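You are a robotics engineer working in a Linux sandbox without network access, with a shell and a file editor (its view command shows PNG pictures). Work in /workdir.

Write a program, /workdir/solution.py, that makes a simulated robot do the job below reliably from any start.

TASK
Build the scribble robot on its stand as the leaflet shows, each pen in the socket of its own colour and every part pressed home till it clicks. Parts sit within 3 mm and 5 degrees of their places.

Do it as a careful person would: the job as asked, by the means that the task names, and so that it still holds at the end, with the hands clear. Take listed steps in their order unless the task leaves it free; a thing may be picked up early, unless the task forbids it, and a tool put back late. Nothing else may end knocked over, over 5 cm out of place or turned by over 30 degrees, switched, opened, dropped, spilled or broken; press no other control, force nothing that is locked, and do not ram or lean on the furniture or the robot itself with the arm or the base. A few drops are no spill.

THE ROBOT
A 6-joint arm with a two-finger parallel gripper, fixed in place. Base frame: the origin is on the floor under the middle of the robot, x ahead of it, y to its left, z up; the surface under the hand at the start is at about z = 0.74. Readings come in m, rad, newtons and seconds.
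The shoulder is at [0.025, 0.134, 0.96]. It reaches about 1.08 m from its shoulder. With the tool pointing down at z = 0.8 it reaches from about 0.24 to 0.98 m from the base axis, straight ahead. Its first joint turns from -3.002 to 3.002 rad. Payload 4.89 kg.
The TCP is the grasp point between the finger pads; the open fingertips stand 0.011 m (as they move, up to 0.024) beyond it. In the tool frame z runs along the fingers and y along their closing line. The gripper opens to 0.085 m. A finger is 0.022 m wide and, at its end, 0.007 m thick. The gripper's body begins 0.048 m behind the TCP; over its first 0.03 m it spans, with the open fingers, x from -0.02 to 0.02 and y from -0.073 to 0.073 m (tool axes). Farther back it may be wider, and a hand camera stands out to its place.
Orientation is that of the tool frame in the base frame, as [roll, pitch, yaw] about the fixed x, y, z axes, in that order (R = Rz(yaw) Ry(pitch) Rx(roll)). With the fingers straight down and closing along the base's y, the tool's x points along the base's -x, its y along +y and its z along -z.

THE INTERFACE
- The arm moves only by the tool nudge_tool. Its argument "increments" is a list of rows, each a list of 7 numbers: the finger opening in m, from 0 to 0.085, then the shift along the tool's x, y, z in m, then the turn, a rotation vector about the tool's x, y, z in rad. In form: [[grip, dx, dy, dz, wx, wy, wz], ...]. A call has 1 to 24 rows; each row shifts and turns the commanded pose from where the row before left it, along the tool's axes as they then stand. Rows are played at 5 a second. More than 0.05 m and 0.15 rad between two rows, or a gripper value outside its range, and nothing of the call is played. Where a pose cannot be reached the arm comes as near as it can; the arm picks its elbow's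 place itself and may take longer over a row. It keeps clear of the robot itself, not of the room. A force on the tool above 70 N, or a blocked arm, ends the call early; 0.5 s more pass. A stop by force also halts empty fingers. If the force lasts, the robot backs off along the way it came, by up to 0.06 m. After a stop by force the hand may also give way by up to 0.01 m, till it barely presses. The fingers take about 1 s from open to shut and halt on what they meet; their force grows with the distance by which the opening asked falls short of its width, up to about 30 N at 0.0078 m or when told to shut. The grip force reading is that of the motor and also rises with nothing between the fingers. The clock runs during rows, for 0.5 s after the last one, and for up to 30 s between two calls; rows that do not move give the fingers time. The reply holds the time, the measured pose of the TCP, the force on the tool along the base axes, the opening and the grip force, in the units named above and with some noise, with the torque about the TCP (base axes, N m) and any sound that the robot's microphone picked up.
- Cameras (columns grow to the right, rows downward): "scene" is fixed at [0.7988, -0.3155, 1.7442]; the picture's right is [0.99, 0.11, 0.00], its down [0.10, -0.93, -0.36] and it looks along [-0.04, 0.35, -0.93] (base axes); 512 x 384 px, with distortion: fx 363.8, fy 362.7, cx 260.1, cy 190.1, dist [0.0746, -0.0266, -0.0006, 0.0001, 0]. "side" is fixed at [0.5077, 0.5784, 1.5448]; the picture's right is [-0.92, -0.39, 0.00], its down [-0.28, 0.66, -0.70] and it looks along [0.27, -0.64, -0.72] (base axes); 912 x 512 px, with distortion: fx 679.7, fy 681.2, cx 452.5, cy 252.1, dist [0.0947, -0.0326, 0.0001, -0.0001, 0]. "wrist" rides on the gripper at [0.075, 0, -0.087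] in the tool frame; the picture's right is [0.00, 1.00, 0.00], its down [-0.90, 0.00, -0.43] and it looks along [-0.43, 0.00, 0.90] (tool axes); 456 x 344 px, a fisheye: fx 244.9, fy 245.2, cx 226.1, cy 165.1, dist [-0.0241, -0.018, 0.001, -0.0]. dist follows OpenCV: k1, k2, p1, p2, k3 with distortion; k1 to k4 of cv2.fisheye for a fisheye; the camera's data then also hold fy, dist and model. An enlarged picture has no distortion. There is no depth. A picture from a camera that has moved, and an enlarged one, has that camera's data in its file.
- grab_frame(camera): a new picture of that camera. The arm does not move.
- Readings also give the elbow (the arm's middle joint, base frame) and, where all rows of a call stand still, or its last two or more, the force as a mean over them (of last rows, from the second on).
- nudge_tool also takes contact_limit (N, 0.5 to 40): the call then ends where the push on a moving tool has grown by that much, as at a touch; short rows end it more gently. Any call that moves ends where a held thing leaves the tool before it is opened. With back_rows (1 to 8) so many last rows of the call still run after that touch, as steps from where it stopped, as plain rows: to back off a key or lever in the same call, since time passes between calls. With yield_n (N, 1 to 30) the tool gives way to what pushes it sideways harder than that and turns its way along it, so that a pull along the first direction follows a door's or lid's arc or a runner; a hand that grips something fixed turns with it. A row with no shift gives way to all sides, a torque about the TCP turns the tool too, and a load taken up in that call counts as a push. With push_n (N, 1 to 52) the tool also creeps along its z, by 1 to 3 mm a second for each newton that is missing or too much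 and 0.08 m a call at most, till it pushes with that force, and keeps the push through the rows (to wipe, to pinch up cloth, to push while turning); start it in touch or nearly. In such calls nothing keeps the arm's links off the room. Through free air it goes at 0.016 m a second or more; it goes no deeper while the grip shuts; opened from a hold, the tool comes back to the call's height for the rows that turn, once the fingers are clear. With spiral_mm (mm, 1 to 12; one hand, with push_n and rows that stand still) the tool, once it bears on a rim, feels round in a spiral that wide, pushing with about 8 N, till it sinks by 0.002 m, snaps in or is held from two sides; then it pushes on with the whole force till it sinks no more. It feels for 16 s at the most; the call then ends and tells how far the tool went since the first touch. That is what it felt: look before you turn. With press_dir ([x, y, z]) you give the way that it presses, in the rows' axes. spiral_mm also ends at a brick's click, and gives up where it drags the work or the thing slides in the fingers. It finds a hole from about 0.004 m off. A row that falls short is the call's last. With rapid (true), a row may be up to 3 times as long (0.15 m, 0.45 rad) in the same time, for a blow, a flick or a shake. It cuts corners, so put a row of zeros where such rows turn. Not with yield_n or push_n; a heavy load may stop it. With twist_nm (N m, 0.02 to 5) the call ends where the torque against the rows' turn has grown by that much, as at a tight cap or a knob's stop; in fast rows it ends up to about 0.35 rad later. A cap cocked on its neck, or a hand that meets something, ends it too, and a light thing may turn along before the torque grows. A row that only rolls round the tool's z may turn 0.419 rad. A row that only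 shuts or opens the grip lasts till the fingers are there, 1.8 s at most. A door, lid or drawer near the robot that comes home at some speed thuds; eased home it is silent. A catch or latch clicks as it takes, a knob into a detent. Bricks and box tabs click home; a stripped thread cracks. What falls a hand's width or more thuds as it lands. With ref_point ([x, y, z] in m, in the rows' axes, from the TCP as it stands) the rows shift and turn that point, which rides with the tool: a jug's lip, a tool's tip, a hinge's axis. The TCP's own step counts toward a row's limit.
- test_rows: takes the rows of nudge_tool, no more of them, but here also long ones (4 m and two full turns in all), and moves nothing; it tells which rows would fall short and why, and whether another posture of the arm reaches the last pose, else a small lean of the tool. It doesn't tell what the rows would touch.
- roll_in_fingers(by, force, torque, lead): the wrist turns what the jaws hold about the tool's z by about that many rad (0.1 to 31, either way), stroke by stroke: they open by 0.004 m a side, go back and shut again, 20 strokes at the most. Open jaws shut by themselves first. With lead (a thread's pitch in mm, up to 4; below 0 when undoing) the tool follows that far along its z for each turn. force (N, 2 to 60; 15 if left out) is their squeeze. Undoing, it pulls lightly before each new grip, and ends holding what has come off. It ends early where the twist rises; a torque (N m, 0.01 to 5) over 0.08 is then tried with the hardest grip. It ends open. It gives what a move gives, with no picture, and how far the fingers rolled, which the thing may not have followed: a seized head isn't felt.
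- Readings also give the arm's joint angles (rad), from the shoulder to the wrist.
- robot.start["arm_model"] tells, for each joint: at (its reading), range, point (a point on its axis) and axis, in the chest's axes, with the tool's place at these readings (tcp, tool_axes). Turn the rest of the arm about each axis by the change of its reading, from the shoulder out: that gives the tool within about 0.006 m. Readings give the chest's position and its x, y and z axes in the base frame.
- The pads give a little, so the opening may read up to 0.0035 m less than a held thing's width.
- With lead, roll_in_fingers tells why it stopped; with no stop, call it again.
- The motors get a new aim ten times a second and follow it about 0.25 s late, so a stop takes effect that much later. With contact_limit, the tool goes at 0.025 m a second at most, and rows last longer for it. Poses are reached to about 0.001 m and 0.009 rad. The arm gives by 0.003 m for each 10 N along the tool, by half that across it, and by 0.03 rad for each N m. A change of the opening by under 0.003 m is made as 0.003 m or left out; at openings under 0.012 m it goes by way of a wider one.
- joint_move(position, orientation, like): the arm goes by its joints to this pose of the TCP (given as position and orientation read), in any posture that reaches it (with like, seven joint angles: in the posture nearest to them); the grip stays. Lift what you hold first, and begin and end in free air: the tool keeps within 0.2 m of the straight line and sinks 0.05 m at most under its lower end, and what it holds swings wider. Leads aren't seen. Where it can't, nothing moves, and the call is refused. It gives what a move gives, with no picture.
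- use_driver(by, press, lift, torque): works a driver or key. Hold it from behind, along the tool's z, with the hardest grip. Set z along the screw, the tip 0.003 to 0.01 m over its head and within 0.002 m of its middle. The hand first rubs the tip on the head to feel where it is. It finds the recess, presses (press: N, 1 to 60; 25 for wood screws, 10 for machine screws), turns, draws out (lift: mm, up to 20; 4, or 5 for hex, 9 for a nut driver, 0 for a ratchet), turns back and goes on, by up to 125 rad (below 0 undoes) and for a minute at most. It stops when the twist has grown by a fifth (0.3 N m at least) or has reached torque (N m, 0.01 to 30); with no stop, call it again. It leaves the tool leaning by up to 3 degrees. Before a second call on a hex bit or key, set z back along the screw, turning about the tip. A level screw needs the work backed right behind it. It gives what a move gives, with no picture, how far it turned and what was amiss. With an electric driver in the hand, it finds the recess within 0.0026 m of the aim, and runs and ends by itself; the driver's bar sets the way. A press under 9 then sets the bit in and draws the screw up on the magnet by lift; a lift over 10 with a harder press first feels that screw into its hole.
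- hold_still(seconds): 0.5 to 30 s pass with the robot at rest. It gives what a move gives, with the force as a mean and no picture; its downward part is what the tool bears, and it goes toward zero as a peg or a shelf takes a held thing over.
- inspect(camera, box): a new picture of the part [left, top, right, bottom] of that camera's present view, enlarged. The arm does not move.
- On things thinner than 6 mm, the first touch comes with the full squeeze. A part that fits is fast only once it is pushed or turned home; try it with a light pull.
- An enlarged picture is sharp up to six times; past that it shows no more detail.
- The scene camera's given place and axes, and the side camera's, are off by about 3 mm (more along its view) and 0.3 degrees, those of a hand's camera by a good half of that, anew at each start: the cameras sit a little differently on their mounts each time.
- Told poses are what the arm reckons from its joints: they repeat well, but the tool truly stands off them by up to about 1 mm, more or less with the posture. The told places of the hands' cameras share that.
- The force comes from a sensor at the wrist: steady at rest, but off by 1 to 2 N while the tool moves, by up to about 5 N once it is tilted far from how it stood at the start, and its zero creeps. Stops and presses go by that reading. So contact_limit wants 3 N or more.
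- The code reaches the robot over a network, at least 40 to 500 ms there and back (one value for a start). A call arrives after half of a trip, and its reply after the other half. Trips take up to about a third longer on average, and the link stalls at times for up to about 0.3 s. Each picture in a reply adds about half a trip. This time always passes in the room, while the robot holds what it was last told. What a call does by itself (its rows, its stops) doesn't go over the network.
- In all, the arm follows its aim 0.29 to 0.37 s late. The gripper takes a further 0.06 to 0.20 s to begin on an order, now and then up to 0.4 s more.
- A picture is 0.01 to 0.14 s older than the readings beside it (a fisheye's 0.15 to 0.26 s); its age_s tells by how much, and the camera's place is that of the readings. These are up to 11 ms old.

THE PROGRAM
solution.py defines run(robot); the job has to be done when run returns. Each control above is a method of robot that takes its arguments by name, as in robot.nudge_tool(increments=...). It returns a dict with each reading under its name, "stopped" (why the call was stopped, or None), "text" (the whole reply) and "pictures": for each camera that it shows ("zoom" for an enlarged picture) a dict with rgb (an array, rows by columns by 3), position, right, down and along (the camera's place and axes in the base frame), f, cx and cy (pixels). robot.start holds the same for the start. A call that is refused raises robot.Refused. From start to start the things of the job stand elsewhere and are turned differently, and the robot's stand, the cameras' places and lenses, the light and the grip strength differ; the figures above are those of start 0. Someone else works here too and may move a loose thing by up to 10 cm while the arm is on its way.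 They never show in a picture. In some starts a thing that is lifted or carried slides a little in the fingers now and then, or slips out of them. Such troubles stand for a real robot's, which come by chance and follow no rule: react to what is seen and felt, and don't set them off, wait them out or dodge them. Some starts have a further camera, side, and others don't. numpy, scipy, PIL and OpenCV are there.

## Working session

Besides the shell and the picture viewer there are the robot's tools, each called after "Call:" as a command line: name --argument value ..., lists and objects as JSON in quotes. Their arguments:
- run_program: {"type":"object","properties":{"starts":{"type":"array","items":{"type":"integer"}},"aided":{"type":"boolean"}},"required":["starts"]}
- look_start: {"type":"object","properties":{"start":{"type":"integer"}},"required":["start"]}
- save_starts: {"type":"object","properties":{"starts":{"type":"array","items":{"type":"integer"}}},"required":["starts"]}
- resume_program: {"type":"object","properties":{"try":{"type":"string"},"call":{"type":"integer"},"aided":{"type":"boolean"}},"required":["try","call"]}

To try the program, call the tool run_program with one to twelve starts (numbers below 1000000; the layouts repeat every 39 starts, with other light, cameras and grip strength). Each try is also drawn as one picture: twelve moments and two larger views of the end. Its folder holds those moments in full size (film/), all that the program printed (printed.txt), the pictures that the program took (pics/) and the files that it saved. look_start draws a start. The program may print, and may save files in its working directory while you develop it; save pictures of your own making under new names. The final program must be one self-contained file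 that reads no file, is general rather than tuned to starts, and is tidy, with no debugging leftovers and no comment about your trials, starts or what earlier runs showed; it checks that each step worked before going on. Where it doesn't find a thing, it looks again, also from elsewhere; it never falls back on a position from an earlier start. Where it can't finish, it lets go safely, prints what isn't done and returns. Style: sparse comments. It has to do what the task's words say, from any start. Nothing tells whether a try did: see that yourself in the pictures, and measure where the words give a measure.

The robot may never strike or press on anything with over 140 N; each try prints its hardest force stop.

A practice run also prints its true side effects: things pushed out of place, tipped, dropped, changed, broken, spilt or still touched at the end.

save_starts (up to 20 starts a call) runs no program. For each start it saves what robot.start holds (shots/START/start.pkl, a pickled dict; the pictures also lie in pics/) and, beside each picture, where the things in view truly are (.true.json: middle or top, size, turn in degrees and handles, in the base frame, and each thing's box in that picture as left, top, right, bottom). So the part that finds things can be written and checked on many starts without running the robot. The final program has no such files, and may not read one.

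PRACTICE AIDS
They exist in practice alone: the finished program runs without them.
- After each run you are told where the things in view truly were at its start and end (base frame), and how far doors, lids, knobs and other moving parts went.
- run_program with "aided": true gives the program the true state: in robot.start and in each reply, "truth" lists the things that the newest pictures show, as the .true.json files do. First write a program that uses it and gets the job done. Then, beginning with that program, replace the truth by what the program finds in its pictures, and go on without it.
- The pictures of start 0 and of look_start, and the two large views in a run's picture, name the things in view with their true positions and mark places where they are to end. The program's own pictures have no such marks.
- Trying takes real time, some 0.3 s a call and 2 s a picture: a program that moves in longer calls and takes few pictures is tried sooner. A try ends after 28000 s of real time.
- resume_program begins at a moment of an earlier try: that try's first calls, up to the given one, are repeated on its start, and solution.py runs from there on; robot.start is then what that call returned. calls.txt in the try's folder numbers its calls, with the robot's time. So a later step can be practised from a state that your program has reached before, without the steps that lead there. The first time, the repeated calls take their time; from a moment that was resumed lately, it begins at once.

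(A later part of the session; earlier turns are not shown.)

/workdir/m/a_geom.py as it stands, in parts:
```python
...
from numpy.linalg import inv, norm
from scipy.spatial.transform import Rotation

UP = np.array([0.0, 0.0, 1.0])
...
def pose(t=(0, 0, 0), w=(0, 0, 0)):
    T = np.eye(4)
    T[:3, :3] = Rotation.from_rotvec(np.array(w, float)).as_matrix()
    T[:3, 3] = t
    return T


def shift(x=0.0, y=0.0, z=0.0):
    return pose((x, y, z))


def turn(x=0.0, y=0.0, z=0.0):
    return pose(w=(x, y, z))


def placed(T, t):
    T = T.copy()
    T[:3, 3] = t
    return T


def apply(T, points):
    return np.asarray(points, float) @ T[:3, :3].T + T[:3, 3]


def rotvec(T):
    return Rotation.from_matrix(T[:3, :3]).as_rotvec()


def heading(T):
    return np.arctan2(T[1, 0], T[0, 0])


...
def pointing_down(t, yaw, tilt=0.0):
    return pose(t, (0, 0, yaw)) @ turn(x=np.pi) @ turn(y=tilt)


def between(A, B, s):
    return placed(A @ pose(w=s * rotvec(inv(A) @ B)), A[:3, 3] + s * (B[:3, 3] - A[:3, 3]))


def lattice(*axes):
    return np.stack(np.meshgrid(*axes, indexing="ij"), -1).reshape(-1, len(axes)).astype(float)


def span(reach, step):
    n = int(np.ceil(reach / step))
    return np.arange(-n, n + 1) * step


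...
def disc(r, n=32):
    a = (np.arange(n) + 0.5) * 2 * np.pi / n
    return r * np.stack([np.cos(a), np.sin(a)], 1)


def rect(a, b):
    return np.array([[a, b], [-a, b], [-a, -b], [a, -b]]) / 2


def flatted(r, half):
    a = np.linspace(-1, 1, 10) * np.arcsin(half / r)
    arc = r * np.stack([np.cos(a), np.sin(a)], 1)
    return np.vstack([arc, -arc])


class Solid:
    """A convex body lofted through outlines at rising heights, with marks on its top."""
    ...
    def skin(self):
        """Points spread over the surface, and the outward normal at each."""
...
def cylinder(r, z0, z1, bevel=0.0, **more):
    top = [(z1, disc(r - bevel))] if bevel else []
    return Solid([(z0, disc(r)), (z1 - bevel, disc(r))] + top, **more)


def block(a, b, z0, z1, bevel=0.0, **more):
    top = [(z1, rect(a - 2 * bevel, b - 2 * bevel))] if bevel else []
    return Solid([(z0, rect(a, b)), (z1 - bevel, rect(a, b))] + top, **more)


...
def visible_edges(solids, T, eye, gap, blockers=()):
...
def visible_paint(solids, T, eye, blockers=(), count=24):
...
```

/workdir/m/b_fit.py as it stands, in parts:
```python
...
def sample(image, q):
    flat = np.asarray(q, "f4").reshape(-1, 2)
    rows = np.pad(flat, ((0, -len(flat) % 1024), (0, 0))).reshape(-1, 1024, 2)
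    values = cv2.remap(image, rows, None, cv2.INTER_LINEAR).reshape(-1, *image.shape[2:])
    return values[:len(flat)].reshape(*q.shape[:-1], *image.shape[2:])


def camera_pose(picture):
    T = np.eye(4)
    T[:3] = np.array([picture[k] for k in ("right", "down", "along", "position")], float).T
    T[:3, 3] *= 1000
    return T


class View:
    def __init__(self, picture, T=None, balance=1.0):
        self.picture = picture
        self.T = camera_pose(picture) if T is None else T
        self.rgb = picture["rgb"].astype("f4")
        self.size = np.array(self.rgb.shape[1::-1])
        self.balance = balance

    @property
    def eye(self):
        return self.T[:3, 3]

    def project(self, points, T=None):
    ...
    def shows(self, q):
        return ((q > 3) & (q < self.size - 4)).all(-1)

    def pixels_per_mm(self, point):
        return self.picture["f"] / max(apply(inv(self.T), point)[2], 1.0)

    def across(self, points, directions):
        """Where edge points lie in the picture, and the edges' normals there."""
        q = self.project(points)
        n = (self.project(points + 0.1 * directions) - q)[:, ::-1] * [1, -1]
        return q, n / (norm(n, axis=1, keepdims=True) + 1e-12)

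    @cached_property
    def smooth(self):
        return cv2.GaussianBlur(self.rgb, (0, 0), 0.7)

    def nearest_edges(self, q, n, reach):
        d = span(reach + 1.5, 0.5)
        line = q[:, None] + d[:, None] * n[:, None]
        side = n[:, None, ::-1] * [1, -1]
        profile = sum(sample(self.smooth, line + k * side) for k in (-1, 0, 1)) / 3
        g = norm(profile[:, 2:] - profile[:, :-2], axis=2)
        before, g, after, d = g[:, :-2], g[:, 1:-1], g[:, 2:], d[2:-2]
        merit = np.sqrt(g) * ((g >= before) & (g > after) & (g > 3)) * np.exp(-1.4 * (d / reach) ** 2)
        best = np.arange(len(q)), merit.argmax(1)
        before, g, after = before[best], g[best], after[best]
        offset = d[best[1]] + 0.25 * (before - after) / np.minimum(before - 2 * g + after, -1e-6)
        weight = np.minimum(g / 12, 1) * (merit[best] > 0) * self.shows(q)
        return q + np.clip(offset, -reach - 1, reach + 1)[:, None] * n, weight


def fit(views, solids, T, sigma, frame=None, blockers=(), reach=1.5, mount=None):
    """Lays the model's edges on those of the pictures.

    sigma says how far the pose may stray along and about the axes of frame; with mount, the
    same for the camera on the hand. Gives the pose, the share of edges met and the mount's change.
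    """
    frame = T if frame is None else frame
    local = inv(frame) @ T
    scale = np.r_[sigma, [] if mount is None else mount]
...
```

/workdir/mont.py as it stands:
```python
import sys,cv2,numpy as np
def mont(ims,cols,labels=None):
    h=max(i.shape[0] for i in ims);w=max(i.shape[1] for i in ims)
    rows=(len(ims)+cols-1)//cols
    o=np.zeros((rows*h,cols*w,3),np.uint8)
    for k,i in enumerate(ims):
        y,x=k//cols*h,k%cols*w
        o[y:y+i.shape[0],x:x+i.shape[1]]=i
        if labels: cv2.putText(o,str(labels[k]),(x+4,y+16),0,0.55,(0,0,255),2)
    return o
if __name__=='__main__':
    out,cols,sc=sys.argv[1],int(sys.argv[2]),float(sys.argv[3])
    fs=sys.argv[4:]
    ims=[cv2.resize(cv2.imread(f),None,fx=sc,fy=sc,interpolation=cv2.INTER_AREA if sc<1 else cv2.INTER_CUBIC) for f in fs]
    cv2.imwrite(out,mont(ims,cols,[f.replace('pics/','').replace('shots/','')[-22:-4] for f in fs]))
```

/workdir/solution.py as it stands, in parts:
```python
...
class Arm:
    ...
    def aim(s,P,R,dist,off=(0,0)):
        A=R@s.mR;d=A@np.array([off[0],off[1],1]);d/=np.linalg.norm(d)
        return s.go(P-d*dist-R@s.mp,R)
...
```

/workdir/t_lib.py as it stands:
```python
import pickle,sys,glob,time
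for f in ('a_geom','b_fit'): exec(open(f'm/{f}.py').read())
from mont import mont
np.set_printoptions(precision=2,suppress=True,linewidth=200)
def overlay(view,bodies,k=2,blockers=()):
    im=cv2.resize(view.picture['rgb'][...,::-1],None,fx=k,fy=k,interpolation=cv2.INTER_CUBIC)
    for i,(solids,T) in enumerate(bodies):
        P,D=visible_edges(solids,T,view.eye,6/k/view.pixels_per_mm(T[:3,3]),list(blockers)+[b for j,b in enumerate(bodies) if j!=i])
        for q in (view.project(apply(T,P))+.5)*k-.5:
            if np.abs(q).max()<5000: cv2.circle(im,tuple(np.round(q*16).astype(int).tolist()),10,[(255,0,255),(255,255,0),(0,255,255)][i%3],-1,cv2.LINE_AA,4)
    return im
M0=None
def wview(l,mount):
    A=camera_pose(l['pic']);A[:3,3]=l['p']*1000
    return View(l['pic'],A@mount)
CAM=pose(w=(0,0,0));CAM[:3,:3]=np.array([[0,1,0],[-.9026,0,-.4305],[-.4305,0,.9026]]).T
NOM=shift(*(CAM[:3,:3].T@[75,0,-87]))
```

```bash
cd /workdir && python3 - <<'E'
s=open('m/b_fit.py').read()
s=s.replace('''def camera_pose(picture):''','''# hue from and to (degrees), saturation from and to, brightness from and to
PAINTS = {
    "board": (85, 130, 0.2, 0.7, 0.1, 2), "wood": (20, 55, 0.15, 0.55, 0.3, 2),
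    "white": (-99, 400, -1, 0.22, 0.33, 2), "black": (-99, 400, -1, 2, -1, 0.36),
    "red": (-15, 14, 0.38, 2, 0.12, 2), "orange": (14, 35, 0.54, 2, 0.15, 2),
    "yellow": (36, 62, 0.6, 2, 0.15, 2), "green": (133, 160, 0.33, 2, 0.1, 2),
    "teal": (159, 202, 0.3, 2, 0.1, 2), "blue": (206, 240, 0.38, 2, 0.12, 2),
    "purple": (248, 305, 0.28, 2, 0.12, 2),
}


def camera_pose(picture):''')
s=s.replace('''    def nearest_edges(self''','''    @cached_property
    def hsv(self):
        hsv = cv2.cvtColor((self.smooth * self.balance / 255).astype("f4"), cv2.COLOR_RGB2HSV)
        hsv[..., 0] = (hsv[..., 0] + 30) % 360 - 30
        return hsv

    def paint(self, name):
        """How well each pixel fits a paint, from 0 to 1."""
        if name not in self.paints:
            low, high = np.reshape(PAINTS[name], (3, 2)).T
            inside = np.minimum(self.hsv - low, high - self.hsv) / (8, 0.12, 0.1) + 0.5
            self.paints[name] = np.clip(inside, 0, 1).prod(2).astype("f4")
        return self.paints[name]

    def edge_maps(self, scale):
        """The strength of edges in eight directions, from 0 to 1, in a shrunken picture."""
        small = cv2.resize(self.rgb, None, fx=scale, fy=scale, interpolation=cv2.INTER_AREA)
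        gy, gx = np.gradient(cv2.GaussianBlur(small, (0, 0), 0.7), axis=(0, 1))
        g = np.array([norm(gx * np.cos(a) + gy * np.sin(a), axis=2) for a in np.arange(8) * np.pi / 8])
        g = np.maximum(g - np.roll(g, 4, 0), 0)
        return (g / (g + 10)).astype("f4")

    def nearest_edges(self''')
s=s.replace("        self.balance = balance\n","        self.balance = balance\n        self.paints = {}\n")
i=s.index('def fit(')
s=s[:i]+'''def match(view, solids, poses, offsets, step, blockers=()):
    """The best of the poses, each tried at all offsets, by paint and edges; with its score."""
    zoom = view.pixels_per_mm(apply(poses[0], solids[0].corners.mean(0)))
    scale = min(1.0, 1.3 / (step * zoom))
    maps = view.edge_maps(scale)
    best = poses[0], 0.0
    for T in poses:
        patches = visible_paint(solids, T, view.eye, blockers)
        P, D = visible_edges(solids, T, view.eye, 3 / (zoom * scale), blockers)
        if len(P) < 8 or not patches:
            continue
        paint = np.mean([sample(view.paint(name), view.project(apply(T, points) + offsets[:, None])).mean(1)
                         for name, points in patches], 0)
        likely = np.flatnonzero(paint >= 0.6 * max(paint.max(), best[1]))
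        if not len(likely):
            continue
        every = max(1, len(P) // 150)
        P, D = apply(T, P[::every]), D[::every] @ T[:3, :3].T
        n = view.across(P, D)[1]
        way = np.round(np.arctan2(n[:, 1], n[:, 0]) * 8 / np.pi).astype(int) % 8
        q = (view.project(P + offsets[likely, None]) + 0.5) * scale - 0.5
        edges = sum(sample(maps[k], q[:, way == k]).sum(1) for k in set(way)) / len(P)
        score = np.sqrt(paint[likely] * edges)
        if score.max() > best[1]:
            best = shift(*offsets[likely[score.argmax()]]) @ T, float(score.max())
    return best


def fit(view, solids, T, sigma, frame=None, blockers=(), reach=1.2):
    """Lays the model's edges on the picture's; gives the pose and the share of edges met.

    sigma says how far the pose may stray along and about the axes of frame.
    """
    frame = T if frame is None else frame
    local, zoom = inv(frame) @ T, view.pixels_per_mm(frame[:3, 3])

    def body(x):
        return frame @ pose(*np.reshape(x * sigma, (2, 3))) @ local

    def misses(x):
        return ((view.project(apply(body(x), P)) - q) * n).sum(1)

    x, unit = np.zeros(6), np.eye(6)
    for pixels in [*np.geomspace(max(reach * zoom, 2.5), 2.5, 5), 2.0, 2.0]:
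        B = body(x)
        P, D = visible_edges(solids, B, view.eye, 4 / zoom, blockers)
        q, n = view.across(apply(B, P), D @ B[:3, :3].T)
        shown = view.shows(q)
        if shown.sum() < 12:
            return T, 0.0
        P, n = P[shown], n[shown]
        q, weight = view.nearest_edges(q[shown], n, pixels)
        r, step = misses(x), np.zeros(6)
        J = np.stack([(misses(x + 1e-3 * e) - r) * 1e3 for e in unit], 1)
        for _ in range(8):
            w = weight / (1 + ((r + J @ step) / (0.35 * pixels)) ** 2) ** 2
            step = -np.linalg.solve(J.T @ (J * w[:, None]) + unit, J.T @ (w * r) + x)
        x = x + step
    return body(x), float(np.mean((weight > 0.3) & (np.abs(r + J @ step) < 1.2)))


def from_above(view, paint, xs, ys, z):
    """A paint's map, drawn on a level grid at height z."""
    q = view.project(lattice(xs, ys, [z]).reshape(len(xs), len(ys), 3))
    return sample(view.paint(paint), q) * view.shows(q)

'''
open('m/b_fit.py','w').write(s)
E
cat > m/c_kit.py <<'E'

# ---------------------------------------------------------------- the kit

TABLE, BOARD_THICKNESS, STAND = 740.0, 25.0, 59.0
PEN_SOCKETS = {"purple": (-42, 42), "green": (42, 42), "blue": (42, -42), "red": (-42, -42)}

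# The deck's frame lies on its top, with y toward the battery's socket.
DECK = [
    Solid([(-10, disc(75, 96)), (0, disc(75, 96))], paint="wood"),
    block(25.8, 20.8, 0, 13, marks=[rect(23.3, 18.3)]),
    block(32.3, 23.3, 0, 20, at=(0, 50), marks=[rect(29.8, 20.8)]),
    *[cylinder(7, 0, 11, at=(x, 0), paint="black", marks=[disc(4.2)]) for x in (-54, 54)],
    *[cylinder(7, 0, 11, at=(x, -52), paint="black", marks=[disc(3.45)]) for x in (-7, 7)],
    *[cylinder(10.5, 0, 12, at=at, paint=c, marks=[disc(7.5)]) for c, at in PEN_SOCKETS.items()],
]


@dataclass
class Kind:
    solids: list        # in a frame that lies on the board while the part is in its holder
    turns: int          # how many turns about z look alike; 0 if it is round
    width: float        # between the fingers
    tips: float         # height of the fingertips on it
    nose: float         # height of the end that goes in first
    depth: float        # how far that end goes in
    holder: list


MOTOR = Kind([
    Solid([(22, flatted(10, 7.5)), (24.2, flatted(10, 7.5)), (25, flatted(9.2, 6.7))], paint="white"),
    Solid([(0, flatted(10, 7.5)), (22, flatted(10, 7.5))]),
    cylinder(3, 25, 26.5), cylinder(1, 26.5, 33.5),
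], 2, 15, 15.5, 0, 13, [])
WEIGHT = Kind([
    cylinder(6, 10, 22, 0.8, paint="orange"),
    block(10.5, 12, 11.5, 19, at=(9.75, 0), paint="orange"),
    cylinder(6.5, 10, 21, 0.5, at=(18, 0), paint="yellow"),
], 1, 12, 11.5, 10, 6.5, [block(28, 10, 0, 10, at=(9, 0))])
SWITCH = Kind([
    block(26, 16, 11, 23, 0.8, paint="white"), cylinder(5, 23, 27.4, 0.7, paint="red"),
    *[cylinder(1.8, 3, 11, at=(x, 0)) for x in (-7, 7)],
], 2, 16, 13, 3, 8, [cylinder(7, 0, 11, at=(x, 0)) for x in (-7, 7)])
LAMP = Kind([
    cylinder(7, 11, 21, 0.5, paint="yellow"),
    Solid([(21, disc(6.2)), (27, disc(6.2)), (31, disc(5)), (33.8, disc(2.5))], paint="yellow"),
    cylinder(2.5, 2, 11),
], 0, 14, 12.5, 2, 9, [cylinder(8, 0, 10)])
BATTERY = Kind([block(26.5, 17.5, 0, 48, 1.2, paint="teal")], 2, 17.5, 26, 0, 20, [block(36, 27, 0, 8)])


def pen(colour):
    return Kind([
        cylinder(8, 70, 108, 0.75, paint=colour), cylinder(6, 14, 70, paint="white"),
        Solid([(0, disc(1)), (14, disc(6))]),
    ], 0, 16, 82, 0, 70, [cylinder(11.5, 0, 41.4)])


def finger_reach(gap):
    return np.sqrt(57 ** 2 - max(gap / 2 - 5, 0) ** 2) - 32.7


def fingers(gap):
    tip, solids = finger_reach(gap), []
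    for side in (-1, 1):
        solids.append(block(22.6, 7.6, tip - 38, tip + 0.3, at=(0, side * (gap / 2 + 3.5))))
        solids.append(block(28, 40, -60, tip - 12, at=(0, side * (gap / 2 + 24))))
    return solids


# ---------------------------------------------------------------- finding things

def find_deck(view):
    """The deck is a wooden disc on the green board; its sockets tell how it is turned."""
    z, cell = TABLE + BOARD_THICKNESS + STAND, 4
    xs, ys = np.arange(100, 1250, cell), np.arange(-750, 750, cell)
    r = norm(lattice(span(112, cell), span(112, cell)), axis=1).reshape(57, 57)

    def mean(paint, mask):
        return cv2.filter2D(from_above(view, paint, xs, ys, z), -1, mask / mask.sum())

    merit = mean("wood", r < 72) * mean("board", (r > 82) & (r < 112)) ** 2
    i, j = np.unravel_index(merit.argmax(), merit.shape)
    poses = [pose((xs[i], ys[j], z), (0, 0, a)) for a in np.radians(np.arange(0, 360, 6))]
    return match(view, DECK, poses, lattice(span(14, 2), span(14, 2), [0]), 2)


def spots(view, paint, centre, z, count):
    """The places near the deck where a paint shows most, taken to lie at height z."""
    xs, ys = centre[0] + span(420, 2), centre[1] + span(420, 2)
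    share = from_above(view, paint, xs, ys, z)
    share = cv2.GaussianBlur(share, (0, 0), 2.5) - cv2.GaussianBlur(share, (0, 0), 15)
    peak = (share == cv2.dilate(share, np.ones((13, 13)))) & (share > 0.12)
    i, j = np.nonzero(peak)
    return [np.array([xs[i[k]], ys[j[k]], z]) for k in np.argsort(-share[i, j])[:count]]

E
cat > t_find.py <<'E'
exec(open('t_lib.py').read());exec(open('m/c_kit.py').read())
U=np.array([1,-1,0])/2**.5;V=np.array([1,1,0])/2**.5
import json
def deck_of(n):
    for cam in('scene','side','wrist'):
        t=json.load(open(f'shots/{n}/pics/000_{cam}.true.json'));t=t['things'] if isinstance(t,dict) else t
        for x in t:
            if x['name']=='shaker motor': o=np.array(x['centre'])-.16*U+.09*V;o[2]=.824;return o*1000
for n in range(39):
    s=pickle.load(open(f'shots/{n}/start.pkl','rb'));o=deck_of(n);line=str(n);t=time.time()
    for cam in('scene','side','wrist'):
        T,q=find_deck(View(s['pictures'][cam]));line+=' | %s %.2f %4.0f %4.0f'%(cam,q,norm(T[:3,3]-o),np.degrees(heading(T)))
    print(line,round(time.time()-t,1))
E
python3 t_find.py
```

```text
0 | scene 0.48    4  -48 | side 0.64    6  -48 | wrist 0.14  209  150 2.2
1 | scene 0.45    6  138 | side 0.32   63  -36 | wrist 0.57    1  -42 2.2
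2 | scene 0.51    8  -48 | side 0.62    3  -42 | wrist 0.18  262   42 2.1
3 | scene 0.47    4  -48 | side 0.62    2  -48 | wrist 0.58    5  -42 2.0
4 | scene 0.55    7  -42 | side 0.58    3  -48 | wrist 0.32   14   96 2.0
5 | scene 0.49    6  -42 | side 0.65    4  -42 | wrist 0.14  255 -156 2.0
6 | scene 0.49    4  -42 | side 0.65    5  -48 | wrist 0.34   26 -162 2.0
7 | scene 0.49    5  -42 | side 0.65    4  -48 | wrist 0.52    2  -42 2.0
8 | scene 0.58    6  -48 | side 0.62    8  -42 | wrist 0.53    1  -42 2.0
9 | scene 0.54    1  -42 | side 0.63    3  -48 | wrist 0.40    4  -48 2.0
10 | scene 0.49    9  -42 | side 0.63    5  -48 | wrist 0.53    5  -48 2.0
11 | scene 0.45    4  -48 | side 0.60    7  -42 | wrist 0.32   46  -90 2.0
12 | scene 0.51    9  -48 | side 0.56    5  -48 | wrist 0.51    3  -42 2.0
13 | scene 0.60    3  -42 | side 0.63    3  -42 | wrist 0.40    3  -42 2.0
14 | scene 0.47    7  -42 | side 0.58    4  -42 | wrist 0.35    7  -48 2.1
15 | scene 0.67    4  -48 | side 0.63    5  -42 | wrist 0.34   33  -18 2.1
16 | scene 0.44    5  -48 | side 0.43    7  -48 | wrist 0.48    2  -42 2.0
17 | scene 0.56    5  -42 | side 0.47    7  -48 | wrist 0.47    9  -48 2.1
18 | scene 0.55    3  -42 | side 0.64    4  -42 | wrist 0.24  281  -60 2.2
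19 | scene 0.67    7  -42 | side 0.69    4  -48 | wrist 0.14  261 -144 2.2
20 | scene 0.49    1  -42 | side 0.55    3  -48 | wrist 0.14  249   -6 2.2
21 | scene 0.45    5  -42 | side 0.63    6  -48 | wrist 0.31   40 -156 2.2
22 | scene 0.39    4  -42 | side 0.29   49  -90 | wrist 0.21  250  -42 2.2
23 | scene 0.49    9  -48 | side 0.33   62   30 | wrist 0.54    7  -42 2.1
24 | scene 0.56    4  -42 | side 0.65    4  -42 | wrist 0.55    1  -42 2.0
25 | scene 0.49    5  -48 | side 0.69    6  -48 | wrist 0.49    3  -42 2.1
26 | scene 0.55    5  -48 | side 0.61    4  -48 | wrist 0.18  240  138 2.1
27 | scene 0.53    5  -42 | side 0.59    1  -42 | wrist 0.53    4  -48 2.1
28 | scene 0.46   18  -48 | side 0.47   11  -48 | wrist 0.51    1  -42 2.0
29 | scene 0.53    3  -48 | side 0.31   75  -36 | wrist 0.58    3  -48 2.1
30 | scene 0.53    9  -48 | side 0.49    5  -48 | wrist 0.54    5  -48 2.0
31 | scene 0.48    4  -42 | side 0.67    5  -42 | wrist 0.57    5  -48 2.0
32 | scene 0.58    6  -42 | side 0.64    1  -48 | wrist 0.31   41  -24 2.1
33 | scene 0.49    6  -42 | side 0.52    4  -42 | wrist 0.35   13  126 2.1
34 | scene 0.50    7  -48 | side 0.59    3  -42 | wrist 0.59    1  -48 2.2
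35 | scene 0.47    6  -42 | side 0.67    7  -48 | wrist 0.34   39 -162 2.2
36 | scene 0.34    5  -42 | side 0.13  236    6 | wrist 0.47    1  -42 2.1
37 | scene 0.61    3  -48 | side 0.64    3  -42 | wrist 0.56    3  -48 2.2
38 | scene 0.61    4  -48 | side 0.31   65   30 | wrist 0.14  292  -42 2.2
```

```bash
cd /workdir && cat > m/d_arm.py <<'E'

# ---------------------------------------------------------------- the arm

class Trouble(Exception):
    """A step did not work and has to be taken up again."""


def tool_pose(reading):
    T = np.eye(4)
    T[:3, :3] = Rotation.from_euler("xyz", reading["orientation"]).as_matrix()
    return placed(T, np.array(reading["position"]) * 1000)


class Kinematics:
    def __init__(self, start):
        model, chest = start["arm_model"], np.array(start["chest axes"])
        self.used = norm(model["axis"], axis=1) > 0.5
        self.zero = np.array(model["at"])[self.used]
        self.limits = np.array(model["range"])[self.used].T
        self.points = (np.array(model["point"])[self.used] @ chest + start["chest position"]) * 1000
        self.axes = np.array(model["axis"])[self.used] @ chest
        self.tool = tool_pose(start)

    def forward(self, q):
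        T, points, axes = np.eye(4), [], []
        for point, axis, angle in zip(self.points, self.axes, q - self.zero):
            points.append(apply(T, point))
            axes.append(T[:3, :3] @ axis)
            T = T @ pose(point, axis * angle) @ shift(*-point)
        return T @ self.tool, np.array(points), np.array(axes)

    def solve(self, goal):
        """Joint angles for a pose in the arm's first posture; None if it is out of reach."""
        q = self.zero.copy()
        for _ in range(50):
            T, points, axes = self.forward(q)
            miss = np.r_[goal[:3, 3] - T[:3, 3], 300 * rotvec(goal @ inv(T))]
            if norm(miss) < 0.3:
                q[5] = (q[5] + np.pi) % (2 * np.pi) - np.pi
                inside = (q > self.limits[0] + 0.06).all() and (q < self.limits[1] - 0.06).all()
                return q if inside and q[2] > 0.3 and abs(np.sin(q[4])) > 0.3 else None
            J = np.c_[np.cross(axes, T[:3, 3] - points), 300 * axes].T
            step = J.T @ np.linalg.solve(J @ J.T + 100 * np.eye(6), miss)
            q += step * min(1, 0.4 / np.abs(step).max())
            q[2] = max(q[2], 0.05)
        return None


class Arm:
    """Keeps track of the commanded pose (aim) as well as the measured one (T)."""

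    def __init__(self, robot):
        self.robot = robot
        self.kinematics = Kinematics(robot.start)
        self.clicks, self.opening, self.balance = 0, 85.0, 1.0
        self.take(robot.start)
        self.aim = self.T
        self.lens = robot.grab_frame(camera="wrist")["pictures"]["wrist"]
        self.told_mount = self.mount = inv(self.T) @ camera_pose(self.lens)

    def take(self, reading):
        self.T = tool_pose(reading)
        self.gap = reading["finger_gap"] * 1000
        self.force = np.array(reading["contact_force"])
        self.joints = np.array(reading["joint angles"])[self.kinematics.used]
        self.clicks += any("heard" in line and ("snap" in line or "click" in line)
                           for line in reading["text"].splitlines())
        return not reading["stopped"]

    def nudge(self, steps, **options):
        rows = [[self.opening / 1000, *(S[:3, 3] / 1000).tolist(), *rotvec(S).tolist()] for S in steps]
        return self.take(self.robot.nudge_tool(increments=rows, **options))

    def move(self, *goals, speed=35.0, rest=0, **options):
        """Goes through the poses in straight lines; False if something stopped it."""
        path = [self.aim]
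        for goal in goals:
            start = path[-1]
            rows = max(norm(goal[:3, 3] - start[:3, 3]) / speed, norm(rotvec(inv(start) @ goal)) / 0.13)
            rows = int(rows) + 1
            path += [between(start, goal, (i + 1) / rows) for i in range(rows)]
        path += path[-1:] * rest
        for i in range(0, len(path) - 1, 24):
            leg = path[i:i + 25]
            arrived = self.nudge([inv(A) @ B for A, B in zip(leg, leg[1:])], **options)
            self.aim = leg[-1]
            if not arrived:
                line = [between(A, B, s) for A, B in zip(leg, leg[1:]) for s in np.linspace(0, 1, 40)]
                self.aim = min(line, key=lambda L: norm(L[:3, 3] - self.T[:3, 3]))
                return False
        if not options and norm(self.force) < 4:
            if norm(self.aim[:3, 3] - self.T[:3, 3]) > 1.5:
                self.aim = placed(self.aim, self.T[:3, 3])
            if norm(rotvec(inv(self.aim) @ self.T)) > 0.015:
                self.aim = placed(self.T, self.aim[:3, 3])
        return True

    def jaws(self, opening):
        self.opening = opening
        self.nudge([np.eye(4)] * 2)

    def hand(self):
        return fingers(self.gap), self.T

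    def look(self, around=None, radius=0.0):
        """A picture of the wrist camera: the whole view, or an enlarged one round some points."""
        if around is None:
            reply = self.robot.grab_frame(camera="wrist")
        else:
            whole, around = View(self.lens, self.T @ self.mount), np.reshape(around, (-1, 3))
            q, margin = whole.project(around), radius * whole.pixels_per_mm(around.mean(0))
            middle = (q.min(0) + q.max(0)) / 2
            half = np.clip(np.ptp(q, axis=0).max() / 2 + margin, 38, 125)
            middle = np.clip(middle, half, whole.size - half)
            reply = self.robot.inspect(camera="wrist", box=[int(v) for v in (*middle - half, *middle + half)])
        self.take(reply)
        picture = reply["pictures"]["wrist" if around is None else "zoom"]
        self.T = placed(camera_pose(picture) @ inv(self.told_mount), self.T[:3, 3])
        return View(picture, self.T @ self.mount, self.balance)

E
cat > m/e_build.py <<'E'

# ---------------------------------------------------------------- the job

@dataclass
class Part:
    name: str
    kind: Kind
    seat: np.ndarray            # its place in the deck's frame
    T: np.ndarray = None        # where it was last seen
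    fitted: bool = False


def leaflet_steps():
    return [
        Part("motor", MOTOR, shift()),
        Part("weight", WEIGHT, shift(z=17)),
        Part("switch", SWITCH, shift(y=-52)),
        Part("first lamp", LAMP, shift(x=54)),
        Part("second lamp", LAMP, shift(x=-54)),
        Part("battery", BATTERY, shift(y=50)),
        *[Part(f"{c} pen", pen(c), shift(*at, -58)) for c, at in PEN_SOCKETS.items()],
    ]


def corners(solids):
    return np.vstack([s.corners for s in solids])


def surface(solids):
    return np.vstack([corners(solids)] + [s.skin[0] for s in solids])


def upright(T):
    return pose(T[:3, 3], (0, 0, heading(T)))


def hand_boxes(gap):
    """Boxes round the hand in the tool's frame, each as its low and high corner."""
    tip, y = finger_reach(gap), gap / 2
    finger = np.array([[(-11, y, tip - 38), (11, y + 7, tip)],
                       [(-14, y + 2, tip - 50), (14, y + 22, tip - 14)],
                       [(-20, y + 2, -50), (20, y + 40, tip - 42)]])
    body = [[(-20, -73, -80), (20, 73, -48)], [(-45, -73, -200), (45, 73, -78)],
            [(40, -25, -125), (100, 25, -70)]]
    return np.sort(np.vstack([finger, finger * (1, -1, 1), body]), axis=1)


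class Builder:
    def __init__(self, robot):
        self.robot, self.arm = robot, Arm(robot)
        self.parts = leaflet_steps()
        self.deck = self.board = None
        self.holders = []           # points in the board's frame
        self.held = self.grip = None    # the part in the hand, and its pose in the tool's frame

    # ---- keeping clear

    def obstacles(self, without=None):
        clouds = [apply(self.deck, surface(DECK)), *[apply(self.board, h) for h in self.holders]]
        for part in self.parts:
            if part is not without and part is not self.held and part.T is not None:
                clouds.append(apply(self.deck @ part.seat if part.fitted else part.T, surface(part.kind.solids)))
        return np.vstack(clouds)

    def clearance(self, T, boxes, cloud):
        P = apply(inv(T), cloud)
        P = P[norm(P, axis=1) < 240][:, None]
        outside = np.maximum(boxes[:, 0] - P, P - boxes[:, 1]).max(2)
        z = T[2, :3]
        lowest = T[2, 3] + np.minimum(boxes[:, 0] * z, boxes[:, 1] * z).sum(1).min()
        return min(outside.min(initial=99), lowest - self.board[2, 3])

    def travel(self, goal):
        """Goes up, across and down to a pose, no higher than it takes to keep clear."""
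        arm, kinematics = self.arm, self.arm.kinematics
        joints = kinematics.solve(goal)
        if joints is None:
            raise Trouble("a pose is out of reach")
        start = arm.aim
        middle = between(start, goal, 0.5)
        if abs(joints[5] - arm.joints[5]) > 2:
            middle = placed(kinematics.forward((joints + arm.joints) / 2)[0], middle[:3, 3])
        boxes = hand_boxes(max(arm.opening, arm.gap))
        if self.held:
            P = apply(self.grip, corners(self.held.kind.solids))
            boxes = np.vstack([boxes, [[P.min(0), P.max(0)]]])
        cloud = self.obstacles()
        for rise in range(0, 250, 8):
            floor = min(start[2, 3], goal[2, 3]) + rise
            A, M, B = [shift(z=max(0, floor - T[2, 3])) @ T for T in (start, middle, goal)]
            steps = np.linspace(0, 1, int(norm(A[:3, 3] - B[:3, 3]) / 30 + 3 * norm(rotvec(inv(A) @ B))) + 2)
            line = (between(P, Q, s) for P, Q in ((A, M), (M, B)) for s in steps)
            if all(self.clearance(T, boxes, cloud) > 12 for T in line):
                break
        way = [A] * bool(A[2, 3] > start[2, 3] + 1) * 2 + [M, B] + [B, goal] * bool(B[2, 3] > goal[2, 3] + 1)
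        if not arm.move(*way, rest=2):
            raise Trouble("the arm was stopped on its way")

    # ---- looking

    def fitted_bodies(self):
        return [(p.kind.solids, self.deck @ p.seat) for p in self.parts if p.fitted]

    def hand_bodies(self):
        return [self.arm.hand()] + ([(self.held.kind.solids, self.arm.T @ self.grip)] if self.held else [])

    def measure_deck(self, around=None, radius=88.0, reach=6.0):
        """Fits the deck anew in a close picture; False if it is not about where it was."""
        view = self.arm.look(self.deck[:3, 3] if around is None else around, radius)
        hidden = self.hand_bodies() + self.fitted_bodies()
        poses = [self.deck @ turn(z=a) for a in span(reach / 80, 0.02)]
        step = reach / 6
        T, score = match(view, DECK, poses, lattice(span(reach, step), span(reach, step), [0]), step, hidden)
        T, share = fit(view, DECK, T, (3, 3, 3, 0.01, 0.01, 0.03), blockers=hidden, reach=1.5 * step)
        if share > 0.6:
            self.deck = T
        return share > 0.6

    def vantage(self, x, y, yaw):
        """Looks down on a place, across a line at the given yaw and from the robot's side."""
        yaw = yaw + np.pi / 2 * (1 if np.sin(yaw) * x - np.cos(yaw) * y > 0 else -1)
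        T = pointing_down((x, y, TABLE + 315), yaw) @ shift(x=25)
        while self.arm.kinematics.solve(T) is None and norm(T[:2, 3]) > 400:
            T = placed(T, T[:3, 3] * (0.97, 0.97, 1))
        if self.board is None:
            self.arm.move(T, rest=2)
        else:
            self.travel(T)
        return self.arm.look()

    def locate_deck(self):
        """Finds the deck from afar, and ends above it."""
        def guesses():
            if self.deck is not None:
                yield *self.deck[:2, 3], heading(self.board)
            else:
                T, score = max((find_deck(View(p)) for p in self.robot.start["pictures"].values()),
                               key=lambda found: found[1])
                if score > 0.3:
                    yield *T[:2, 3], heading(T)
            for x, y in ((720, 0), (450, 0), (650, 350), (650, -350)):
                yield x, y, np.pi / 2

        for x, y, yaw in guesses():
            T, score = find_deck(self.vantage(x, y, yaw))
            if score > 0.3 and norm(T[:2, 3] - (x, y)) + 100 * abs(np.sin(heading(T) - yaw)) > 35:
                T, score = find_deck(self.vantage(*T[:2, 3], heading(T)))
            if score > 0.35:
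                before, self.deck = self.deck, T
                if self.measure_deck(reach=9) or self.measure_deck(reach=18):
                    self.board = upright(self.deck) @ shift(0, -10, -STAND)
                    return
                self.deck = before
        raise Trouble("the deck was not found")

    def calibrate(self):
        """Works out the camera's true place on the hand, and its colour cast, from views of the deck."""
        arm = self.arm
        seen = [(arm.T, inv(arm.T @ arm.mount) @ self.deck)]
        for yaw, tilt, height in ((heading(arm.T), 0, 110), (heading(self.deck), 0.45, 165),
                                  (heading(self.deck), 0, 110)):
            T = pointing_down(self.deck[:3, 3] + height * UP, yaw, tilt) @ shift(x=-5)
            if arm.kinematics.solve(T) is not None:
                self.travel(T)
                if self.measure_deck(reach=9):
                    seen.append((arm.T, inv(arm.T @ arm.mount) @ self.deck))
        if len(seen) < 3:
            raise Trouble("the deck was not seen from enough sides")
        marks = np.c_[disc(40, 4), np.zeros(4)]

        def misses(x):
            mount, deck = arm.mount @ pose(x[:3], x[3:6]), self.deck @ pose(x[6:9], x[9:])
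            off = [(apply(tool @ mount @ view, marks) - apply(deck, marks)) / (0.15, 0.15, 0.3)
                   for tool, view in seen]
            return np.r_[np.ravel(off), x[:3] / 2.5, x[3:6] / 0.005]

        x = least_squares(misses, np.zeros(12), x_scale="jac").x
        arm.mount, self.deck = arm.mount @ pose(x[:3], x[3:6]), self.deck @ pose(x[6:9], x[9:])
        self.board = upright(self.deck) @ shift(0, -10, -STAND)
        view = arm.look(self.deck[:3, 3], 88)
        wood = np.median(sample(view.rgb, view.project(apply(self.deck, lattice(span(45, 3), span(45, 3), [0])))), 0)
        arm.balance = np.array([1.175, 1, 0.78]) * wood[1] / wood

    def overview(self):
        self.locate_deck()
        return [self.arm.look(apply(self.board, (x, 0, 30)), 190) for x in (-160, 160)]

    def standing(self, kind, views):
        """Places on the board where a part of this kind seems to stand, the likeliest first."""
        key, found = kind.solids[0], []
        middle = key.corners.mean(0)
        yaws = np.radians(np.arange(-90, 360 / kind.turns - 90, 15)) if kind.turns else [0]
        for view in views:
            for spot in spots(view, key.paint, self.deck[:3, 3], self.board[2, 3] + middle[2], 12):
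                x, y, _ = apply(inv(self.board), spot)
                if abs(x) < 300 and abs(y) < 145 and norm(spot[:2] - self.deck[:2, 3]) > 85:
                    poses = [self.board @ pose((x, y, 0), (0, 0, a)) for a in yaws]
                    found.append(match(view, kind.solids, poses, lattice(span(9, 1), span(9, 1), [0]), 1))
        return sorted(found, key=lambda f: -f[1])

    def survey(self, views):
        loose = [p for p in self.parts if not p.fitted and p is not self.held]
        for part in loose:
            part.T = None
        for part in loose:
            taken = [p.T[:3, 3] for p in loose if p.T is not None]
            for T, score in self.standing(part.kind, views):
                if score > 0.45 and all(norm(T[:3, 3] - t) > 14 for t in taken):
                    part.T = T
                    break

    # ---- taking a part

    def plan(self, part):
        """A grasp (the tool's pose in the part's frame) and a seat that are in reach and clear."""
        kind, solve = part.kind, self.arm.kinematics.solve
        cloud, boxes = self.obstacles(without=part), hand_boxes(kind.width + 14)
        options = lattice([0, np.pi] if kind.turns else np.radians(np.arange(-150, 181, 30)), span(0.7, 0.07))
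        for spin, tilt in sorted(options, key=lambda o: abs(o[0]) / 3 + abs(o[1])):
            grasp = (pointing_down((0, 0, kind.tips + 8 * abs(np.sin(tilt))), spin, tilt)
                     @ shift(z=-finger_reach(kind.width)))
            pick, put = part.T @ grasp, self.deck @ part.seat @ grasp
            ends = pick, put, pick @ shift(z=-45), shift(z=60) @ pick, shift(z=kind.depth + 40) @ put
            if all(solve(T) is not None for T in ends) and all(
                    self.clearance(T, boxes, cloud) > 0.3 for T in ends[:3]):
                return grasp
        raise Trouble("no grasp is in reach")

    def measure_part(self, part, reach=6.0):
        kind, T = part.kind, part.T
        view = self.arm.look(apply(T, corners(kind.solids[:2])), reach + 3)
        hidden = [self.arm.hand(), (kind.holder, T)]
        poses = [T @ turn(z=a) for a in (span(0.3, 0.06) if kind.turns else [0])]
        T, score = match(view, kind.solids, poses, lattice(span(reach, 0.6), span(reach, 0.6), [0]), 0.6, hidden)
        hidden[1] = kind.holder, T
        T, share = fit(view, kind.solids, T, (2, 2, 0.05, 0.01, 0.01, 0.1 if kind.turns else 1e-4), blockers=hidden)
        if score < 0.45 or share < 0.45:
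            raise Trouble("it is not where it was seen")
        part.T = T

    def measure_grip(self):
        """Finds how the part now sits in the fingers."""
        arm, kind = self.arm, self.held.kind
        if abs(arm.gap - kind.width) > 2:
            raise Trouble("it is not in the fingers")
        view = arm.look(apply(arm.T @ self.grip, corners(kind.solids)), 7)
        pads = arm.T @ shift(z=14)
        poses = [pads @ turn(y=a) @ inv(pads) @ arm.T @ self.grip for a in span(0.3, 0.03)]
        offsets = lattice(span(5, 0.6), [0], np.arange(-3, 12, 0.6)) @ arm.T[:3, :3].T
        T, score = match(view, kind.solids, poses, offsets, 0.6, [arm.hand()])
        T, share = fit(view, kind.solids, T, (2, 1, 2, 0.02, 0.05, 0.02), pads, [arm.hand()])
        self.grip = inv(arm.T) @ T

    def fetch(self, part):
        arm, kind = self.arm, part.kind
        grasp = self.plan(part)
        arm.opening = kind.width + 30
        self.travel(part.T @ grasp @ shift(z=-45))
        self.measure_part(part)
        part.T = upright(part.T) if False else part.T
        arm.opening = kind.width + 14
        arm.move(part.T @ grasp @ shift(z=-28))
        if not arm.move(part.T @ grasp, contact_limit=5):
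            raise Trouble("the fingers met something")
        arm.jaws(0)
        self.held, self.grip = part, inv(arm.T) @ part.T
        self.measure_grip()
        arm.move(shift(z=kind.depth + 3) @ arm.aim, speed=10)

    # ---- putting it in

    def align(self, height):
        """Brings the held part's nose to this height over the mouth of its socket."""
        arm, part = self.arm, self.held
        goal = self.deck @ shift(z=part.kind.depth + height) @ part.seat
        return goal @ inv(self.grip)

    def insert(self, part):
        arm, kind = self.arm, part.kind
        socket = apply(self.deck @ part.seat, (0, 0, kind.nose + kind.depth))
        self.travel(self.align(25))
        self.measure_deck(socket, 55)
        self.measure_grip()
        arm.move(self.align(3), rest=2)
        self.measure_deck(socket, 55, 2)
        self.measure_grip()
        arm.move(self.align(2) @ inv(arm.T) @ arm.aim, rest=1)
        clicks = arm.clicks
        arm.move(shift(z=-kind.depth - 4) @ arm.aim, contact_limit=5)
        for force in (18, 26, 34):
            if arm.clicks == clicks:
                arm.move(shift(z=-30) @ arm.aim, speed=3, contact_limit=force)
        self.measure_grip()
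        self.measure_deck(socket, 55, 2)
        arm.jaws(kind.width + 12)
        self.held, part.fitted = None, True
        arm.move(arm.aim @ shift(z=-45))

    def build(self):
        self.locate_deck()
        self.calibrate()
        self.survey(self.overview())
        self.holders = [apply(inv(self.board) @ p.T, surface(p.kind.holder))
                        for p in self.parts if p.kind.holder and p.T is not None]
        for part in self.parts:
            self.fetch(part)
            self.insert(part)


def run(robot):
    Builder(robot).build()
E
sed -i 's/^from scipy.spatial.transform import Rotation/from scipy.optimize import least_squares\nfrom scipy.spatial.transform import Rotation/' m/a_geom.py
cat > m/z_dev.py <<'E'


# ===== development only =====
import pickle, time, traceback
np.set_printoptions(precision=2, suppress=True, linewidth=220)
LOG, OUT, CTX = [], [], {}
def say(*a):
    OUT.append(' '.join(map(str, a)))
def rel(T):
    return '%s %s' % (np.round(T[:3, 3], 2), np.round(np.degrees(rotvec(T)), 1))
_take, _look, _fit, _match, _nudge, _run = Arm.take, Arm.look, fit, match, Arm.nudge, run
def take(self, r):
    CTX['r'] = r
    return _take(self, r)
def look(self, around=None, radius=0.0):
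    v = _look(self, around, radius)
    import sys
    b = CTX.get('b')
    LOG.append(dict(tag=sys._getframe(1).f_code.co_name, pic=v.picture, T=v.T, tool=self.T, gap=self.gap, balance=self.balance, deck=b and b.deck,
                    held=b and b.held and b.held.name, grip=b and b.grip, fits=[], truth=CTX['r'].get('truth'), t=CTX['r']['time_s']))
    return v
def fit(view, solids, T, *a, **k):
    B, share = _fit(view, solids, T, *a, **k)
    b = CTX['b'];name = 'deck' if solids is DECK else next(p.name for p in b.parts if p.kind.solids is solids)
    LOG[-1]['fits'].append((name, T, B, share))
    tag = LOG[-1]['tag']
    if tag == 'measure_grip':
        G = inv(b.arm.T) @ B
        say('  #%d grip  sc %.2f sh %.2f  y %.2f  d %s | vs seat %s' % (len(LOG) - 1, CTX['score'], share, G[1, 3], rel(inv(b.grip) @ G), rel(inv(b.deck @ b.held.seat) @ B)))
    elif name == 'deck':
        say('  #%d deck  sc %.2f sh %.2f  d %s' % (len(LOG) - 1, CTX['score'], share, rel(inv(b.deck) @ B)))
    else:
        say('  #%d %s sc %.2f sh %.2f  d %s  on board %s' % (len(LOG) - 1, name, CTX['score'], share, rel(inv(T) @ B), rel(inv(b.board) @ B)))
    return B, share
def match(*a, **k):
    T, s = _match(*a, **k);CTX['score'] = s
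    return T, s
def nudge(self, steps, **o):
    ok = _nudge(self, steps, **o);r = CTX['r'];b = CTX.get('b');CTX['calls'] = CTX.get('calls', 0) + 1
    heard = [l for l in r['text'].splitlines() if 'heard' in l]
    if o or heard or not ok:
        where = rel(inv(b.deck @ b.held.seat) @ self.T @ b.grip) if b and b.held else ''
        say('    t%.0f' % r['time_s'], o, where, 'F', r['contact_force'], 'gap %.1f' % self.gap, heard, (r['stopped'] or '')[:60])
    return ok
Arm.take, Arm.look, Arm.nudge = take, look, nudge
def traced(name):
    f = getattr(Builder, name)
    def g(self, *a, **k):
        say('==', name, *[x.name for x in a if isinstance(x, Part)], 't%.0f' % CTX['r']['time_s'])
        try:
            return f(self, *a, **k)
        except Trouble as e:
            say('!! TROUBLE in', name, e);raise
        finally:
            if name == 'survey':
                for p in self.parts:
                    if not p.fitted: say('   ', p.name, None if p.T is None else rel(inv(self.board) @ p.T))
            if name == 'calibrate': say('    mount', rel(inv(self.arm.told_mount) @ self.arm.mount), 'deck', rel(self.deck), self.arm.balance)
    setattr(Builder, name, g)
for _n in ('locate_deck', 'calibrate', 'survey', 'fetch', 'insert'):
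    traced(_n)
_init = Builder.__init__
def init(self, robot):
    CTX.pop('b', None);_init(self, robot);CTX['b'] = self
Builder.__init__ = init
def run(robot):
    try:
        _run(robot)
    except Exception:
        say(traceback.format_exc());print(traceback.format_exc()[-700:])
    finally:
        open('trace.txt', 'w').write('\n'.join(OUT) + '\n')
        pickle.dump(LOG, open('log.pkl', 'wb'))
        print([l for l in OUT if l.startswith('!!')])
E
cat > mk.sh <<'E'
#!/bin/bash
cd /workdir; cat m/[a-e]_*.py > final.py
if [ "$1" = final ]; then cp final.py solution.py; else cat final.py m/z_dev.py "$@" > solution.py; fi
python3 -c "import ast;ast.parse(open('/workdir/solution.py').read())"
E
chmod +x mk.sh; ./mk.sh
```

```text
(no output)
```

Call:
run_program --starts '[0,28]' --aided true

```text
start 0: the program ran to its end; ended at 6 s after 3 calls; force stops 0; side effects: none; picture: runs/013_start0/film.png
truly, at the start (base frame, m): red felt pen middle [0.665, 0.198, 0.819], turned -45.0 degrees; blue felt pen middle [0.58, 0.113, 0.819], turned -45.0 degrees; green felt pen middle [0.708, 0.24, 0.819], turned -45.0 degrees; purple felt pen middle [0.623, 0.155, 0.819], turned -45.0 degrees; shaker motor middle [0.87, -0.17, 0.782], turned -45.0 degrees; off-centre weight middle [0.926, -0.226, 0.781], turned -45.0 degrees; teal block battery middle [0.937, -0.11, 0.789], turned -45.0 degrees; plug-in switch middle [0.993, -0.159, 0.78], turned -45.0 degrees; plug-in lamp middle [0.654, 0.074, 0.783], turned -45.0 degrees; plug-in lamp middle [0.704, 0.124, 0.783], turned -45.0 degrees
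truly, at the end (base frame, m): red felt pen middle [0.665, 0.198, 0.819], turned -45.0 degrees; blue felt pen middle [0.58, 0.113, 0.819], turned -45.0 degrees; green felt pen middle [0.708, 0.24, 0.819], turned -45.0 degrees; purple felt pen middle [0.623, 0.155, 0.819], turned -45.0 degrees; shaker motor middle [0.87, -0.17, 0.782], turned -45.0 degrees; off-centre weight middle [0.926, -0.226, 0.781], turned -45.0 degrees; teal block battery middle [0.937, -0.11, 0.789], turned -45.0 degrees; plug-in switch middle [0.993, -0.159, 0.78], turned -45.0 degrees; plug-in lamp middle [0.654, 0.074, 0.783], turned -45.0 degrees; plug-in lamp middle [0.704, 0.124, 0.783], turned -45.0 degrees; round deck middle [0.82, 0.007, 0.829], turned -45.0 degrees; scribble robot board middle [0.813, 0.0, 0.782], turned -45.0 degrees; scribble robot leaflet middle [1.027, 0.245, 0.873], turned -46.0 degrees
x, y, yaw))
                         ~~~~~~~~~~~~^^^^^^^^^^^
  File "solution.py", line 714, in vantage
    return self.arm.look()
           ~~~~~~~~~~~~~^^
  File "solution.py", line 912, in look
    v = _look(self, around, radius)
  File "solution.py", line 581, in look
    self.take(reply)
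    ~~~~~~~~~^^^^^^^
  File "solution.py", line 910, in take
    return _take(self, r)
  File "solution.py", line 527, in take
    self.T = tool_pose(reading)
             ~~~~~~~~~^^^^^^^^^
  File "solution.py", line 475, in tool_pose
    T[:3, :3] = Rotation.from_euler("xyz", reading["orientation"]).as_matrix()
                                           ~~~~~~~^^^^^^^^^^^^^^^
KeyError: 'orientation'

[]

start 28: the program ran to its end; ended at 7 s after 3 calls; force stops 0; side effects: none; picture: runs/013_start28/film.png
truly, at the start (base frame, m): red felt pen middle [0.7, 0.233, 0.819], turned -45.0 degrees; blue felt pen middle [0.616, 0.148, 0.819], turned -45.0 degrees; green felt pen middle [0.743, 0.276, 0.819], turned -45.0 degrees; purple felt pen middle [0.658, 0.191, 0.819], turned -45.0 degrees; shaker motor middle [0.905, -0.134, 0.782], turned -45.0 degrees; off-centre weight middle [0.961, -0.19, 0.781], turned -45.0 degrees; teal block battery middle [0.972, -0.074, 0.789], turned -45.0 degrees; plug-in switch middle [1.029, -0.124, 0.78], turned -45.0 degrees; plug-in lamp middle [0.689, 0.11, 0.783], turned -45.0 degrees; plug-in lamp middle [0.739, 0.159, 0.783], turned -45.0 degrees
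truly, at the end (base frame, m): red felt pen middle [0.7, 0.233, 0.819], turned -45.0 degrees; blue felt pen middle [0.616, 0.148, 0.819], turned -45.0 degrees; green felt pen middle [0.743, 0.276, 0.819], turned -45.0 degrees; purple felt pen middle [0.658, 0.191, 0.819], turned -45.0 degrees; shaker motor middle [0.905, -0.134, 0.782], turned -45.0 degrees; off-centre weight middle [0.961, -0.19, 0.781], turned -45.0 degrees; teal block battery middle [0.972, -0.074, 0.789], turned -45.0 degrees; plug-in switch middle [1.029, -0.124, 0.78], turned -45.0 degrees; plug-in lamp middle [0.689, 0.11, 0.783], turned -45.0 degrees; plug-in lamp middle [0.739, 0.159, 0.783], turned -45.0 degrees; round deck middle [0.856, 0.042, 0.829], turned -45.0 degrees; scribble robot board middle [0.849, 0.035, 0.782], turned -45.0 degrees; scribble robot leaflet middle [1.095, 0.218, 0.873], turned -44.0 degrees
x, y, yaw))
                         ~~~~~~~~~~~~^^^^^^^^^^^
  File "solution.py", line 714, in vantage
    return self.arm.look()
           ~~~~~~~~~~~~~^^
  File "solution.py", line 912, in look
    v = _look(self, around, radius)
  File "solution.py", line 581, in look
    self.take(reply)
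    ~~~~~~~~~^^^^^^^
  File "solution.py", line 910, in take
    return _take(self, r)
  File "solution.py", line 527, in take
    self.T = tool_pose(reading)
             ~~~~~~~~~^^^^^^^^^
  File "solution.py", line 475, in tool_pose
    T[:3, :3] = Rotation.from_euler("xyz", reading["orientation"]).as_matrix()
                                           ~~~~~~~^^^^^^^^^^^^^^^
KeyError: 'orientation'

[]
```

```bash
cd /workdir && sed -i '/^        self.take(reply)$/d' m/d_arm.py && ./mk.sh
```

```text
(no output)
```

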